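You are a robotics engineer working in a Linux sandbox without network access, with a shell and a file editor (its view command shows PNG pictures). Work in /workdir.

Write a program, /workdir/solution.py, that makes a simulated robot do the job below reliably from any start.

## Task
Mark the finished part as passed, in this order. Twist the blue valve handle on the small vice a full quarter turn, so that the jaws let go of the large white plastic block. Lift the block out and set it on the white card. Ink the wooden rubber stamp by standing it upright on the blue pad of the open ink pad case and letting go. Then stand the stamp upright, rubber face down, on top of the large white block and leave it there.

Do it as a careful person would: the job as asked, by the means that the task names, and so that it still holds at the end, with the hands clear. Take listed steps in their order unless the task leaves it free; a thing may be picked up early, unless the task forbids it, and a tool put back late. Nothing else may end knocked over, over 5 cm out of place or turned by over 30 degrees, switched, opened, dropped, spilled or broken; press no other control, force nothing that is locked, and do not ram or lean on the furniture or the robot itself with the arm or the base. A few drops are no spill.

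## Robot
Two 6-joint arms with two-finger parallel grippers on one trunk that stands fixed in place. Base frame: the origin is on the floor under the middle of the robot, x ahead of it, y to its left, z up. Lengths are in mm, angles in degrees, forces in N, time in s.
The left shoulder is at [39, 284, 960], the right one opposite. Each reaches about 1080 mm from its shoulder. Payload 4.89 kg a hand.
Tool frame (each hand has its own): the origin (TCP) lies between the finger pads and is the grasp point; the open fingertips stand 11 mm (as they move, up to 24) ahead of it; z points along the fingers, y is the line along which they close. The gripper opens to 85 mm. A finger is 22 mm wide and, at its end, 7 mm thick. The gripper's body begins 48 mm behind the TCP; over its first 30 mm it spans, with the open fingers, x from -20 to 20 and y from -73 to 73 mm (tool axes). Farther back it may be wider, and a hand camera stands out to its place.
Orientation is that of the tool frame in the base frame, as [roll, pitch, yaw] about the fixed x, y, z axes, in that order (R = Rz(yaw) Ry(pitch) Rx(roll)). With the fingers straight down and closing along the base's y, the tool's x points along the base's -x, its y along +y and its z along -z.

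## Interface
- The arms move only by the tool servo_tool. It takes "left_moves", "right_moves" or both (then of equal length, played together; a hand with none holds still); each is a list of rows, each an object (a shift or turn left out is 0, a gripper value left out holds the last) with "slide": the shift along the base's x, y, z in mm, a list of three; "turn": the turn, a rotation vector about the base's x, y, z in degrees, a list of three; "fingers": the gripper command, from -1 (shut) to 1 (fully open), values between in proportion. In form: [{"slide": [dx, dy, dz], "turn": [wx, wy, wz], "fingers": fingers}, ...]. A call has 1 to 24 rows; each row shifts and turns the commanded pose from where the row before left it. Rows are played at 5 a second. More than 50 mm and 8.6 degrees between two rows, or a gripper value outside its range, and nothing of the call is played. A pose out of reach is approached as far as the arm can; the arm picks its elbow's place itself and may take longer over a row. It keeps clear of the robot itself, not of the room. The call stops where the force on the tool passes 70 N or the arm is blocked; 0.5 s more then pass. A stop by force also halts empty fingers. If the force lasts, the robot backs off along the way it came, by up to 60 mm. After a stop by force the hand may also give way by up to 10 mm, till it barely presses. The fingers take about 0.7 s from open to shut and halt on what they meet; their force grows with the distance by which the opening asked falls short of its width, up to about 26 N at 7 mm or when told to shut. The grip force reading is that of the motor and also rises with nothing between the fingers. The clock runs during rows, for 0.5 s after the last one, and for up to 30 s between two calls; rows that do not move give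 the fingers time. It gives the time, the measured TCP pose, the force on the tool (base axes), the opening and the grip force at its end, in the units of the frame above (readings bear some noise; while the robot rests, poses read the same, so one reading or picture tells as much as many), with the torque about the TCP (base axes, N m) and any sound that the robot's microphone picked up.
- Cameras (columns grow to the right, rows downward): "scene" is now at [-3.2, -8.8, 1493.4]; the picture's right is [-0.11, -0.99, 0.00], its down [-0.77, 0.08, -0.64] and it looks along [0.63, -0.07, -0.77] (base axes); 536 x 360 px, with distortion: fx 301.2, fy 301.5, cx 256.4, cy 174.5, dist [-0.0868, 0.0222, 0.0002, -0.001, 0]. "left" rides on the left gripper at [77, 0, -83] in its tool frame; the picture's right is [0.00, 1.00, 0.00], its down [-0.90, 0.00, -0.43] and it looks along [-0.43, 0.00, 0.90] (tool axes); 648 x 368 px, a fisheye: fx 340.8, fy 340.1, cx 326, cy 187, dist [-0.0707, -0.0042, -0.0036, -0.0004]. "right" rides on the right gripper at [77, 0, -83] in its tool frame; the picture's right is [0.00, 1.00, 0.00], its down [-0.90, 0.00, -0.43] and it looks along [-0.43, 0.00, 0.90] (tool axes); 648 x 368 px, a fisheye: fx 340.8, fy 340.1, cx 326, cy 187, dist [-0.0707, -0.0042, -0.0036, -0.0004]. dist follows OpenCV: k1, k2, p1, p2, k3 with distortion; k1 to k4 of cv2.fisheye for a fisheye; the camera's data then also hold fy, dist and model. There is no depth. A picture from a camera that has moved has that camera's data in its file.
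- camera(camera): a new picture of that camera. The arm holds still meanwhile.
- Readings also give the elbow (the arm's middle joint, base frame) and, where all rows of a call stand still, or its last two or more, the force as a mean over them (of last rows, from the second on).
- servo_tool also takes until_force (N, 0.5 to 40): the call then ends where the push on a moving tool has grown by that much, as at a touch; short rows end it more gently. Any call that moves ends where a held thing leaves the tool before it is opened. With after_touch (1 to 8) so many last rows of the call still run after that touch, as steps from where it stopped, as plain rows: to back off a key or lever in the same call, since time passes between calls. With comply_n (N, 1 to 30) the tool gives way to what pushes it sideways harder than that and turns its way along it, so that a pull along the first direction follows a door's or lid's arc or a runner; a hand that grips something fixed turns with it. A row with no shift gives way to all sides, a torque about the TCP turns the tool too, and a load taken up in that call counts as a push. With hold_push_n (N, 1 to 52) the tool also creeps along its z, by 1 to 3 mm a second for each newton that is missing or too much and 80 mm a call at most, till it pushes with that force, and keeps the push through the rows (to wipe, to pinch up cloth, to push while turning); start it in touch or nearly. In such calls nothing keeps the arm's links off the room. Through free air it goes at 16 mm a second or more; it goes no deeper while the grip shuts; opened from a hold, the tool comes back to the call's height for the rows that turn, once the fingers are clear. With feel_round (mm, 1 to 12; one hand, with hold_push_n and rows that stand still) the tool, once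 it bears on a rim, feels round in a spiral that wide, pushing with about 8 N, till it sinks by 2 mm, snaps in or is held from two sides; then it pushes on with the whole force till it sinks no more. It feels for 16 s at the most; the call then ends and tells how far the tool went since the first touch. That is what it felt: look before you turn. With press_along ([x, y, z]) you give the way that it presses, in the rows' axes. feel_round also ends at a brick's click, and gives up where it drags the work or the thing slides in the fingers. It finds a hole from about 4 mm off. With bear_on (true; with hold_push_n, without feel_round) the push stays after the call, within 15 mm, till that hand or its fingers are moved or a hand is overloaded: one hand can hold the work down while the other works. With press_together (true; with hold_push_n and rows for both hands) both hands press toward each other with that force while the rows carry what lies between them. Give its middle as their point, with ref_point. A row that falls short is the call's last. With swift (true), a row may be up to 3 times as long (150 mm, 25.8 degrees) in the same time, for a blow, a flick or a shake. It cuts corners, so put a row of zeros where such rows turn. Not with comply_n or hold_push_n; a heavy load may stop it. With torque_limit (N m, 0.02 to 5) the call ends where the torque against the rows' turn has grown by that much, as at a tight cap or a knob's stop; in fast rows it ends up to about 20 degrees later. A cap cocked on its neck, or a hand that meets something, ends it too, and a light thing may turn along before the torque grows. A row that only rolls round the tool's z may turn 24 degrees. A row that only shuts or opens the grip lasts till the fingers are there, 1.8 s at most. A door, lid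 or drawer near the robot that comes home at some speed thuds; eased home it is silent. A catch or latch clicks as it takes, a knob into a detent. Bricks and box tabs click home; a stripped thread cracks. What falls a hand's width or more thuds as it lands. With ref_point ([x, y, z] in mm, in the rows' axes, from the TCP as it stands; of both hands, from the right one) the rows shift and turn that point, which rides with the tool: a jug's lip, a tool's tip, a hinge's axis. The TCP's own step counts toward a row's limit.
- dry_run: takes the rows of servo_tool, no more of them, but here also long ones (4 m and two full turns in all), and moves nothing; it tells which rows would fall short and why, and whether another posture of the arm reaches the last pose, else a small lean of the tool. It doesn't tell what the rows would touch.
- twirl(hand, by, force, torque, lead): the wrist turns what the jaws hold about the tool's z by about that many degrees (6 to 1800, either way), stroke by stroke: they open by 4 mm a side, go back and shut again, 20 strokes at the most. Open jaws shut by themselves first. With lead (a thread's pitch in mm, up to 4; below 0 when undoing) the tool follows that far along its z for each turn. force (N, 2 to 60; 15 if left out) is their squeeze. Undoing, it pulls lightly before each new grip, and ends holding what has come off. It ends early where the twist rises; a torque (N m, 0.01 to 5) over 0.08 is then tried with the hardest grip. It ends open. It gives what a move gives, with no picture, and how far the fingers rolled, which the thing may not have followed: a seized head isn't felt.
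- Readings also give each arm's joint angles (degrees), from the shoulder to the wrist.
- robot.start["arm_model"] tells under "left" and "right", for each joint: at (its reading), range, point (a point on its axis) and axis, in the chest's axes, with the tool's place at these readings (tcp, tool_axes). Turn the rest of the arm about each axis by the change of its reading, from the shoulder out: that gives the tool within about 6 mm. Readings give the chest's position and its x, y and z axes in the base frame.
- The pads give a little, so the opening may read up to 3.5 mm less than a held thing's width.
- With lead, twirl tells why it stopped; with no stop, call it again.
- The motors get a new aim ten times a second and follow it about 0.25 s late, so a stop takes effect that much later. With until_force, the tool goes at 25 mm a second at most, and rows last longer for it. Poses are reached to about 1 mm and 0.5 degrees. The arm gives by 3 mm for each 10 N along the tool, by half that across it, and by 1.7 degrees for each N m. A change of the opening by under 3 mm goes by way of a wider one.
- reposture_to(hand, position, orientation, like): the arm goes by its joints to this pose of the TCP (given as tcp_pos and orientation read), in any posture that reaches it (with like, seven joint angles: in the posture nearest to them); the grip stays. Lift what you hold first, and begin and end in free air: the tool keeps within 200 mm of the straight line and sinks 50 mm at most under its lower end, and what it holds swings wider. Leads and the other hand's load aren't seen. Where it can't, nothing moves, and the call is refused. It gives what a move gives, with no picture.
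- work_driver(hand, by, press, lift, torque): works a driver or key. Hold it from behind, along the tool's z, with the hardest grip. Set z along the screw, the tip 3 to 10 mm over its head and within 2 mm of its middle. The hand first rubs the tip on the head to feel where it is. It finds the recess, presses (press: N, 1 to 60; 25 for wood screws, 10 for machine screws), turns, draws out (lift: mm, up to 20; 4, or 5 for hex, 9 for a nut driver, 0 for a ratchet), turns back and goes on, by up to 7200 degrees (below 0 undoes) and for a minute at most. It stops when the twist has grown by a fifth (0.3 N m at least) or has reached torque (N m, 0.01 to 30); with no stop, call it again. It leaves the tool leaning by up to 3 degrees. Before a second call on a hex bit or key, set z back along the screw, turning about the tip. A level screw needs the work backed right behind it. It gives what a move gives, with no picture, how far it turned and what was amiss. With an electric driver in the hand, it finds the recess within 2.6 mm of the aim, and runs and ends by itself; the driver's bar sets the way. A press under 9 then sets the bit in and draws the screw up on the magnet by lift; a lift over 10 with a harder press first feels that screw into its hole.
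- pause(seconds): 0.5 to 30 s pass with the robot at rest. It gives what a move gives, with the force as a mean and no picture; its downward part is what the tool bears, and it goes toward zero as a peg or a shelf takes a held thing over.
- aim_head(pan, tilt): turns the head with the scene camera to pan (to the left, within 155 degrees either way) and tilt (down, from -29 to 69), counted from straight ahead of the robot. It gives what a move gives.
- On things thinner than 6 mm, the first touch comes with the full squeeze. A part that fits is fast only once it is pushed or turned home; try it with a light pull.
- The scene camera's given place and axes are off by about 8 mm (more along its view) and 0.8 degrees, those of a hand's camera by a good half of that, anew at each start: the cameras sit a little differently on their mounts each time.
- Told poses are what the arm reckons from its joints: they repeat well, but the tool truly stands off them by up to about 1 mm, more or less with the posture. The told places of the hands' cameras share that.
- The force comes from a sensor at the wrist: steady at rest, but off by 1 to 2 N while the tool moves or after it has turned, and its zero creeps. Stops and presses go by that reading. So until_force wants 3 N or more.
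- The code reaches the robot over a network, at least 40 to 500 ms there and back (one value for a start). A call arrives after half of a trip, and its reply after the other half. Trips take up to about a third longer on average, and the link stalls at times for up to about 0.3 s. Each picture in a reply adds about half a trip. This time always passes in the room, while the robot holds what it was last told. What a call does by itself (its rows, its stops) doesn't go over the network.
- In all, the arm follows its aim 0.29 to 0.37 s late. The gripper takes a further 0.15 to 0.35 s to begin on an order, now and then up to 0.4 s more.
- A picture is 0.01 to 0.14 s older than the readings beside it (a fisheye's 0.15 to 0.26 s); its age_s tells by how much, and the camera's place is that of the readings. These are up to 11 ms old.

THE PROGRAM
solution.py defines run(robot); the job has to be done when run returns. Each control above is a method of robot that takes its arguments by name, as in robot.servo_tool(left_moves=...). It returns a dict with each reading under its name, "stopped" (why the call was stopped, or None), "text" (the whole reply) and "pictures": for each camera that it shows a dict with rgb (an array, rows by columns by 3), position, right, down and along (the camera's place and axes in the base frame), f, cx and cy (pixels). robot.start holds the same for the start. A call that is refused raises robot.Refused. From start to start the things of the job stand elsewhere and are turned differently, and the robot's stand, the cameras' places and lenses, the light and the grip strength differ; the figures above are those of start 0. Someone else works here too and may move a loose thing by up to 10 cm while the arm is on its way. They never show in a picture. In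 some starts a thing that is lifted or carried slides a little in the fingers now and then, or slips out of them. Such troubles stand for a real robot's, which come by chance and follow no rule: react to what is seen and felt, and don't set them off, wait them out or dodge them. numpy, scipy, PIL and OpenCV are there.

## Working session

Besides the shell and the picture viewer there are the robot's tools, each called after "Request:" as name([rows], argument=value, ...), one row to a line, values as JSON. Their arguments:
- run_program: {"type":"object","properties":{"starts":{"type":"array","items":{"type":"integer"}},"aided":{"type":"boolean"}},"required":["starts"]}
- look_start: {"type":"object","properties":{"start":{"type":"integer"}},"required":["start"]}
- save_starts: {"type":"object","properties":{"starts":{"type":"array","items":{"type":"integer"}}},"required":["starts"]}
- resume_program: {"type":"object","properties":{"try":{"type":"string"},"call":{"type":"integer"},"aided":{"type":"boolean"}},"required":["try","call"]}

Start 0 reads:
time_s: 0.0
left_tcp_pos: [518.6, 213.1, 1147.9]
left_orientation: [-180.0, 0.1, -179.9]
left_wrist_force: [0.0, 0.0, 0.0]
left_moment: [0.0, 0.0, 0.0]
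left_finger_gap: 85.1
left_finger_force: 0.2
left_joint angles: [8.8, -1.0, 0.0, 90.3, 89.4, 90.0, 8.9]
left_elbow: [51.1, 414.0, 1384.9]
right_tcp_pos: [579.7, -294.6, 1170.9]
right_orientation: [180.0, 0.0, 180.0]
right_wrist_force: [0.0, 0.0, 0.0]
right_moment: [0.0, 0.0, 0.0]
right_finger_gap: 85.1
right_finger_force: 0.0
right_joint angles: [-0.9, 3.6, 0.0, 82.2, 85.8, 90.0, -0.9]
right_elbow: [87.1, -412.9, 1384.2]
chest position: [-0.0, -0.0, 960.1]
chest axes: [[1.0, -0.0002, 0.0], [0.0002, 1.0, 0.0], [0.0, 0.0, 1.0]]
head pan, tilt: [-6.0, 50.5]
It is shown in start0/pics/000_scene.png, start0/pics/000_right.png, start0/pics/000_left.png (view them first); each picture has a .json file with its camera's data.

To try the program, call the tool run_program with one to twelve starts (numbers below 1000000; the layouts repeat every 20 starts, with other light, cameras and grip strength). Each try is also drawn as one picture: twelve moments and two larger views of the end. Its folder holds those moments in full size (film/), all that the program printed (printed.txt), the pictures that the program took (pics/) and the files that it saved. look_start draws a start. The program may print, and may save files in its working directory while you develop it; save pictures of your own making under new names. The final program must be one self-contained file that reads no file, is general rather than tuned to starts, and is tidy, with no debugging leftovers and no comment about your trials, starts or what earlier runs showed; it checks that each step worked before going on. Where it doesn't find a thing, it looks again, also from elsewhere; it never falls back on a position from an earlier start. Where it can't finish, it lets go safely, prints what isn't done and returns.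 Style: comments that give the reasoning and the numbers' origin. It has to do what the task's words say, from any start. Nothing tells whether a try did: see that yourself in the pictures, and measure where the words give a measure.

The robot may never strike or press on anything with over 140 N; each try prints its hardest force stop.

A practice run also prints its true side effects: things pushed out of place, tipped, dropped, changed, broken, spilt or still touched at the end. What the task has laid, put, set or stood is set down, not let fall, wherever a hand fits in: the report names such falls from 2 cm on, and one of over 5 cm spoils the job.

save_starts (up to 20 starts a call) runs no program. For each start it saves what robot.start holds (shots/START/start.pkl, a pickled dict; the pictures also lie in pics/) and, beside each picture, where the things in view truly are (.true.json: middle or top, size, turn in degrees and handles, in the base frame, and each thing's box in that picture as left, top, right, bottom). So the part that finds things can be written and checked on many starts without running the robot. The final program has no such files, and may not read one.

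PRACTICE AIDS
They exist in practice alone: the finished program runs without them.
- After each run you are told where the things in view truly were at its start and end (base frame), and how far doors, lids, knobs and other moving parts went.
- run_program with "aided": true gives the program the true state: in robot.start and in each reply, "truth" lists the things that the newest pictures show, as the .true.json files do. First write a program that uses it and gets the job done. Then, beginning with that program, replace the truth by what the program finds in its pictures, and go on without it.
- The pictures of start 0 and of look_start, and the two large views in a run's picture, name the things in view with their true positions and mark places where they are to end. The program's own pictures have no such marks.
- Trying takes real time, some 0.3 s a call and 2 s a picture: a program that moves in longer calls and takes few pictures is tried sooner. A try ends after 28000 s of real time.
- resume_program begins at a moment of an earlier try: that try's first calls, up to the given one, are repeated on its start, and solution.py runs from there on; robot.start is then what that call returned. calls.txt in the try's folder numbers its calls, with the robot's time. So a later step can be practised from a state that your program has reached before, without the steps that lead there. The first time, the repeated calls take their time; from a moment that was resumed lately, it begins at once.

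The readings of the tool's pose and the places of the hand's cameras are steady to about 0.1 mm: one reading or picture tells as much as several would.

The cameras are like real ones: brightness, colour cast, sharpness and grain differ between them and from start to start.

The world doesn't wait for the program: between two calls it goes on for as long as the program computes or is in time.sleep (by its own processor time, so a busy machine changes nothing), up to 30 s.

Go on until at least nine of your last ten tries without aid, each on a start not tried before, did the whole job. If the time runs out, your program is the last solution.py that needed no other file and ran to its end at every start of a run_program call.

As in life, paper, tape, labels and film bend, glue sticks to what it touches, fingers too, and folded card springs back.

```bash
cd /workdir && ls -laR . | head -50 && cat start0/pics/*.json; nproc; python3 -c "import cv2, scipy, numpy; print(cv2.__version__, scipy.__version__, numpy.__version__)"
```

```text
.:
total 16
drwxr-xr-x  4 agent agent 4096 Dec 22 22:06 .
drwxr-xr-x 22 root  root  4096 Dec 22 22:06 ..
drwxr-xr-x  2 agent agent 4096 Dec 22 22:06 pics
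drwxr-xr-x  3 agent agent 4096 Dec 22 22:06 start0

./pics:
total 8
drwxr-xr-x 2 agent agent 4096 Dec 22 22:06 .
drwxr-xr-x 4 agent agent 4096 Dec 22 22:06 ..

./start0:
total 12
drwxr-xr-x 3 agent agent 4096 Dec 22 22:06 .
drwxr-xr-x 4 agent agent 4096 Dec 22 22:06 ..
drwxr-xr-x 2 agent agent 4096 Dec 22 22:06 pics

./start0/pics:
total 960
drwxr-xr-x 2 agent agent   4096 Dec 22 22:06 .
drwxr-xr-x 3 agent agent   4096 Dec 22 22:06 ..
-rw-r--r-- 1 agent agent    272 Jan  1  1970 000_left.json
-rw-r--r-- 1 agent agent 316982 Jan  1  1970 000_left.png
-rw-r--r-- 1 agent agent    274 Jan  1  1970 000_right.json
-rw-r--r-- 1 agent agent 364288 Jan  1  1970 000_right.png
-rw-r--r-- 1 agent agent    273 Jan  1  1970 000_scene.json
-rw-r--r-- 1 agent agent 275291 Jan  1  1970 000_scene.png
{"position": [442.5, 213.6, 1231.1], "right": [-0.0017, 1.0, 0.0008], "down": [0.9022, 0.0013, 0.4313], "along": [0.4313, 0.0014, -0.9022], "f": 340.8, "cx": 326.0, "cy": 187.0, "fy": 340.1, "dist": [-0.0707, -0.0042, -0.0036, -0.0004], "model": "fisheye", "age_s": 0.244}{"position": [503.0, -294.3, 1253.8], "right": [-0.0004, 1.0, 0.0015], "down": [0.9024, -0.0003, 0.4308], "along": [0.4308, 0.0016, -0.9024], "f": 340.8, "cx": 326.0, "cy": 187.0, "fy": 340.1, "dist": [-0.0707, -0.0042, -0.0036, -0.0004], "model": "fisheye", "age_s": 0.256}{"position": [-3.2, -8.8, 1493.4], "right": [-0.1054, -0.9944, 0.0], "down": [-0.7672, 0.0813, -0.6362], "along": [0.6327, -0.0671, -0.7715], "f": 301.2, "cx": 256.4, "cy": 174.5, "fy": 301.5, "dist": [-0.0868, 0.0222, 0.0002, -0.001, 0], "model": "radial", "age_s": 0.052}2
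4.12.0 1.16.1 2.3.5
```

View /workdir/start0/pics/000_scene.png

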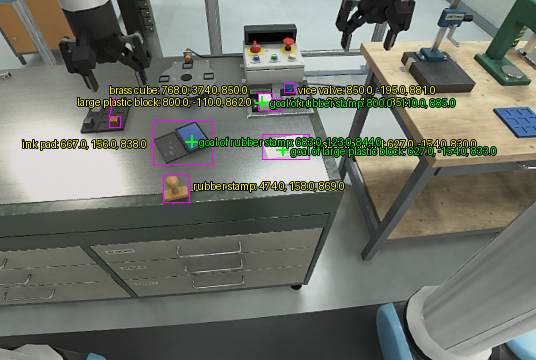

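View /workdir/start0/pics/000_right.png

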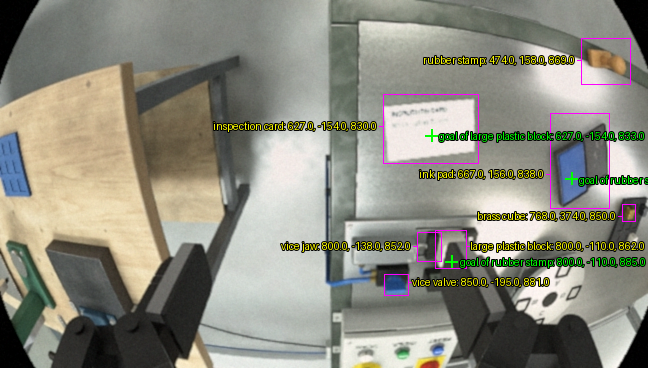

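View /workdir/start0/pics/000_left.png

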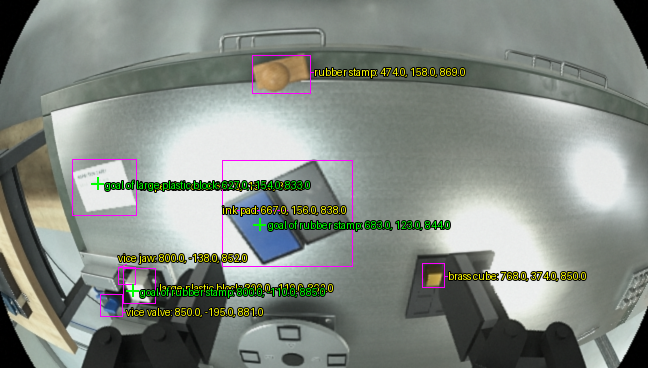

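Request:
save_starts(starts=[0,1,2,3,4,5,6,7,8,9,10,11,12,13,14,15,16,17,18,19])

```text
shots/0: start.pkl, pics/000_scene.true.json, pics/000_right.true.json, pics/000_left.true.json
shots/1: start.pkl, pics/000_scene.true.json, pics/000_right.true.json, pics/000_left.true.json
shots/2: start.pkl, pics/000_scene.true.json, pics/000_right.true.json, pics/000_left.true.json
shots/3: start.pkl, pics/000_scene.true.json, pics/000_right.true.json, pics/000_left.true.json
shots/4: start.pkl, pics/000_scene.true.json, pics/000_right.true.json, pics/000_left.true.json
shots/5: start.pkl, pics/000_scene.true.json, pics/000_right.true.json, pics/000_left.true.json
shots/6: start.pkl, pics/000_scene.true.json, pics/000_right.true.json, pics/000_left.true.json
shots/7: start.pkl, pics/000_scene.true.json, pics/000_right.true.json, pics/000_left.true.json
shots/8: start.pkl, pics/000_scene.true.json, pics/000_right.true.json, pics/000_left.true.json
shots/9: start.pkl, pics/000_scene.true.json, pics/000_right.true.json, pics/000_left.true.json
shots/10: start.pkl, pics/000_scene.true.json, pics/000_right.true.json, pics/000_left.true.json
shots/11: start.pkl, pics/000_scene.true.json, pics/000_right.true.json, pics/000_left.true.json
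shots/12: start.pkl, pics/000_scene.true.json, pics/000_right.true.json, pics/000_left.true.json
shots/13: start.pkl, pics/000_scene.true.json, pics/000_right.true.json, pics/000_left.true.json
shots/14: start.pkl, pics/000_scene.true.json, pics/000_right.true.json, pics/000_left.true.json
shots/15: start.pkl, pics/000_scene.true.json, pics/000_right.true.json, pics/000_left.true.json
shots/16: start.pkl, pics/000_scene.true.json, pics/000_right.true.json, pics/000_left.true.json
shots/17: start.pkl, pics/000_scene.true.json, pics/000_right.true.json, pics/000_left.true.json
shots/18: start.pkl, pics/000_scene.true.json, pics/000_right.true.json, pics/000_left.true.json
shots/19: start.pkl, pics/000_scene.true.json, pics/000_right.true.json, pics/000_left.true.json
```

```bash
cd /workdir && ls shots/0 shots/0/pics; cat shots/0/pics/000_scene.true.json; echo; cat shots/0/pics/000_right.true.json; echo; python3 -c "
import pickle
d=pickle.load(open('shots/0/start.pkl','rb'))
for k,v in d.items():
    if k=='pictures':
        for c,p in v.items():
            print(c,{a:(b if a!='rgb' else b.shape) for a,b in p.items()})
    else: print(k,repr(v))
"
```

```text
shots/0:
pics
start.pkl

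shots/0/pics:
000_left.json
000_left.png
000_left.true.json
000_right.json
000_right.png
000_right.true.json
000_scene.json
000_scene.png
000_scene.true.json
{"time_s": 0.0, "things": [{"name": "vice valve", "centre": [850.0, -195.0, 881.0], "handles": [[850.0, -195.0, 888.0]], "moves": "turns", "axis": [0.0, 0.0, -1.0], "pivot": [850.0, -195.0, 866.0], "now": 90.0, "shut_open": [0.0, 90.0], "box": [284, 83, 294, 92]}, {"name": "large plastic block", "centre": [800.0, -110.0, 862.0], "size": [40.0, 40.0, 40.0], "yaw": -90.0, "tilt": 0, "foot_top_z": [842.0, 882.0], "box": [258, 93, 272, 110]}, {"name": "inspection card", "centre": [627.0, -154.0, 830.0], "size": [127.0, 76.0, 0.0], "yaw": 98.0, "tilt": 0, "foot_top_z": [830.0, 830.0], "box": [262, 134, 309, 159]}, {"name": "rubber stamp", "centre": [474.0, 158.0, 869.0], "size": [62.0, 32.0, 78.0], "yaw": 101.0, "tilt": 0, "foot_top_z": [830.0, 908.0], "handles": [[474.0, 158.0, 891.0]], "box": [163, 175, 189, 202]}, {"name": "ink pad", "top": [683.0, 123.0, 844.0], "size": [96.0, 58.0], "yaw": 26.0}, {"name": "ink pad", "centre": [667.0, 156.0, 838.0], "size": [110.0, 144.0, 16.0], "yaw": 26.0, "tilt": 0, "foot_top_z": [830.0, 846.0], "box": [153, 121, 212, 164]}, {"name": "vice jaw", "centre": [800.0, -138.0, 852.0], "moves": "slides", "axis": [0.0, 1.0, 0.0], "now": 16.4, "shut_open": [0.0, 40.0], "box": [271, 99, 282, 110]}, {"name": "brass cube", "centre": [768.0, 374.0, 850.0], "size": [25.0, 25.0, 25.0], "yaw": -90.0, "tilt": 0, "foot_top_z": [838.0, 863.0], "box": [109, 116, 120, 127]}]}
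{"time_s": 0.0, "things": [{"name": "vice valve", "centre": [850.0, -195.0, 881.0], "handles": [[850.0, -195.0, 888.0]], "moves": "turns", "axis": [0.0, 0.0, -1.0], "pivot": [850.0, -195.0, 866.0], "now": 90.0, "shut_open": [0.0, 90.0], "box": [384, 274, 408, 295]}, {"name": "large plastic block", "centre": [800.0, -110.0, 862.0], "size": [40.0, 40.0, 40.0], "yaw": -90.0, "tilt": 0, "foot_top_z": [842.0, 882.0], "box": [435, 230, 466, 268]}, {"name": "inspection card", "centre": [627.0, -154.0, 830.0], "size": [127.0, 76.0, 0.0], "yaw": 98.0, "tilt": 0, "foot_top_z": [830.0, 830.0], "box": [383, 94, 478, 163]}, {"name": "rubber stamp", "centre": [474.0, 158.0, 869.0], "size": [62.0, 32.0, 78.0], "yaw": 101.0, "tilt": 0, "foot_top_z": [830.0, 908.0], "handles": [[474.0, 158.0, 891.0]], "box": [581, 38, 630, 84]}, {"name": "ink pad", "top": [683.0, 123.0, 844.0], "size": [96.0, 58.0], "yaw": 26.0}, {"name": "ink pad", "centre": [667.0, 156.0, 838.0], "size": [110.0, 144.0, 16.0], "yaw": 26.0, "tilt": 0, "foot_top_z": [830.0, 846.0], "box": [550, 113, 609, 208]}, {"name": "vice jaw", "centre": [800.0, -138.0, 852.0], "moves": "slides", "axis": [0.0, 1.0, 0.0], "now": 16.4, "shut_open": [0.0, 40.0], "box": [417, 232, 441, 261]}, {"name": "brass cube", "centre": [768.0, 374.0, 850.0], "size": [25.0, 25.0, 25.0], "yaw": -90.0, "tilt": 0, "foot_top_z": [838.0, 863.0], "box": [622, 204, 635, 221]}]}
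stopped None
text 'time_s: 0.0\nleft_tcp_pos: [518.6, 213.1, 1147.9]\nleft_orientation: [-180.0, 0.1, -179.9]\nleft_wrist_force: [0.0, 0.0, 0.0]\nleft_moment: [0.0, 0.0, 0.0]\nleft_finger_gap: 85.1\nleft_finger_force: 0.2\nleft_joint angles: [8.8, -1.0, 0.0, 90.3, 89.4, 90.0, 8.9]\nleft_elbow: [51.1, 414.0, 1384.9]\nright_tcp_pos: [579.7, -294.6, 1170.9]\nright_orientation: [180.0, 0.0, 180.0]\nright_wrist_force: [0.0, 0.0, 0.0]\nright_moment: [0.0, 0.0, 0.0]\nright_finger_gap: 85.1\nright_finger_force: 0.0\nright_joint angles: [-0.9, 3.6, 0.0, 82.2, 85.8, 90.0, -0.9]\nright_elbow: [87.1, -412.9, 1384.2]\nchest position: [-0.0, -0.0, 960.1]\nchest axes: [[1.0, -0.0002, 0.0], [0.0002, 1.0, 0.0], [0.0, 0.0, 1.0]]\nhead pan, tilt: [-6.0, 50.5]'
time_s 0.0
left_tcp_pos [518.6, 213.1, 1147.9]
left_orientation [-180.0, 0.1, -179.9]
left_wrist_force [0.0, 0.0, 0.0]
left_moment [0.0, 0.0, 0.0]
left_finger_gap 85.1
left_finger_force 0.2
left_joint angles [8.8, -1.0, 0.0, 90.3, 89.4, 90.0, 8.9]
left_elbow [51.1, 414.0, 1384.9]
right_tcp_pos [579.7, -294.6, 1170.9]
right_orientation [180.0, 0.0, 180.0]
right_wrist_force [0.0, 0.0, 0.0]
right_moment [0.0, 0.0, 0.0]
right_finger_gap 85.1
right_finger_force 0.0
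right_joint angles [-0.9, 3.6, 0.0, 82.2, 85.8, 90.0, -0.9]
right_elbow [87.1, -412.9, 1384.2]
chest position [-0.0, -0.0, 960.1]
chest axes [[1.0, -0.0002, 0.0], [0.0002, 1.0, 0.0], [0.0, 0.0, 1.0]]
head pan, tilt [-6.0, 50.5]
scene {'position': array([  -3.2,   -8.8, 1493.4]), 'right': array([-0.1054, -0.9944,  0.    ]), 'down': array([-0.7672,  0.0813, -0.6362]), 'along': array([ 0.6327, -0.0671, -0.7715]), 'f': 301.2, 'cx': 256.4, 'cy': 174.5, 'fy': 301.5, 'dist': array([-0.0868,  0.0222,  0.0002, -0.001 ,  0.    ]), 'model': 'radial', 'age_s': 0.052, 'rgb': (360, 536, 3)}
right {'position': array([ 503. , -294.3, 1253.8]), 'right': array([-4.0e-04,  1.0e+00,  1.5e-03]), 'down': array([ 9.024e-01, -3.000e-04,  4.308e-01]), 'along': array([ 0.4308,  0.0016, -0.9024]), 'f': 340.8, 'cx': 326.0, 'cy': 187.0, 'fy': 340.1, 'dist': array([-0.0707, -0.0042, -0.0036, -0.0004]), 'model': 'fisheye', 'age_s': 0.256, 'rgb': (368, 648, 3)}
left {'position': array([ 442.5,  213.6, 1231.1]), 'right': array([-1.7e-03,  1.0e+00,  8.0e-04]), 'down': array([0.9022, 0.0013, 0.4313]), 'along': array([ 0.4313,  0.0014, -0.9022]), 'f': 340.8, 'cx': 326.0, 'cy': 187.0, 'fy': 340.1, 'dist': array([-0.0707, -0.0042, -0.0036, -0.0004]), 'model': 'fisheye', 'age_s': 0.244, 'rgb': (368, 648, 3)}
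arm_model {'left': {'at': [8.8, -1.04, 0.0, 90.32, 89.37, 89.97, 8.91], 'range': [[-170.0, 170.0], [-95.0, 112.0], [0.0, 0.0], [2.0, 164.0], [-66.0, 273.0], [-170.0, 170.0], [-175.0, 175.0]], 'point': [[60.0, 420.0, 0.0], [38.9, 283.6, 0.0], [38.9, 283.6, 0.0], [51.3, 414.3, 424.9], [438.7, 354.3, 429.8], [419.3, 228.8, 429.8], [518.2, 213.4, 330.0]], 'axis': [[0.0, 0.0, -1.0], [0.153, 0.9882, 0.0], [0.0, 0.0, 0.0], [0.153, 0.9882, 0.0], [-0.153, -0.9882, 0.0], [0.9882, -0.153, 0.0015], [-0.0014, 0.0008, 1.0]], 'slides': [False, False, False, False, False, False, False], 'tcp': [518.4, 213.3, 187.9], 'tool_axes': [[-1.0, -0.0019, -0.0014], [-0.0019, 1.0, -0.0008], [0.0014, -0.0008, -1.0]]}, 'right': {'at': [-0.92, 3.59, 0.0, 82.22, 85.85, 90.0, -0.95], 'range': [[-170.0, 170.0], [-95.0, 112.0], [0.0, 0.0], [2.0, 164.0], [-66.0, 273.0], [-170.0, 170.0], [-175.0, 175.0]], 'point': [[60.0, -420.0, 0.0], [62.2, -282.0, 0.0], [62.2, -282.0, 0.0], [86.7, -413.4, 424.2], [477.6, -419.7, 452.8], [479.7, -292.8, 452.8], [579.7, -294.4, 352.8]], 'axis': [[0.0, 0.0, 1.0], [0.0161, 0.9999, 0.0], [0.0, 0.0, 0.0], [0.0161, 0.9999, 0.0], [-0.0161, -0.9999, 0.0], [-0.9999, 0.0161, -0.0006], [0.0006, 0.0, -1.0]], 'slides': [False, False, False, False, False, False, False], 'tcp': [579.8, -294.4, 210.8], 'tool_axes': [[-1.0, -0.0004, -0.0006], [-0.0004, 1.0, 0.0], [0.0006, 0.0, -1.0]]}}
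```

```bash
cd /workdir && mkdir -p dev && python3 -c "
import pickle,numpy as np,cv2
for g in range(0,20,6):
    ims=[]
    for s in range(g,g+6):
        if s<20:
            d=pickle.load(open(f'shots/{s}/start.pkl','rb'))
            im=d['pictures']['scene']['rgb'].copy()
            im=cv2.resize(im,None,fx=1.5,fy=1.5,interpolation=cv2.INTER_CUBIC)
            cv2.putText(im,str(s),(10,30),0,1,(255,0,0),2)
        else: im=np.zeros_like(im)
        ims.append(im)
    m=np.vstack([np.hstack(ims[i:i+2]) for i in (0,2,4)])
    cv2.imwrite(f'dev/scene_{g}.png',m[...,::-1])
"

```

```text
(no output)
```

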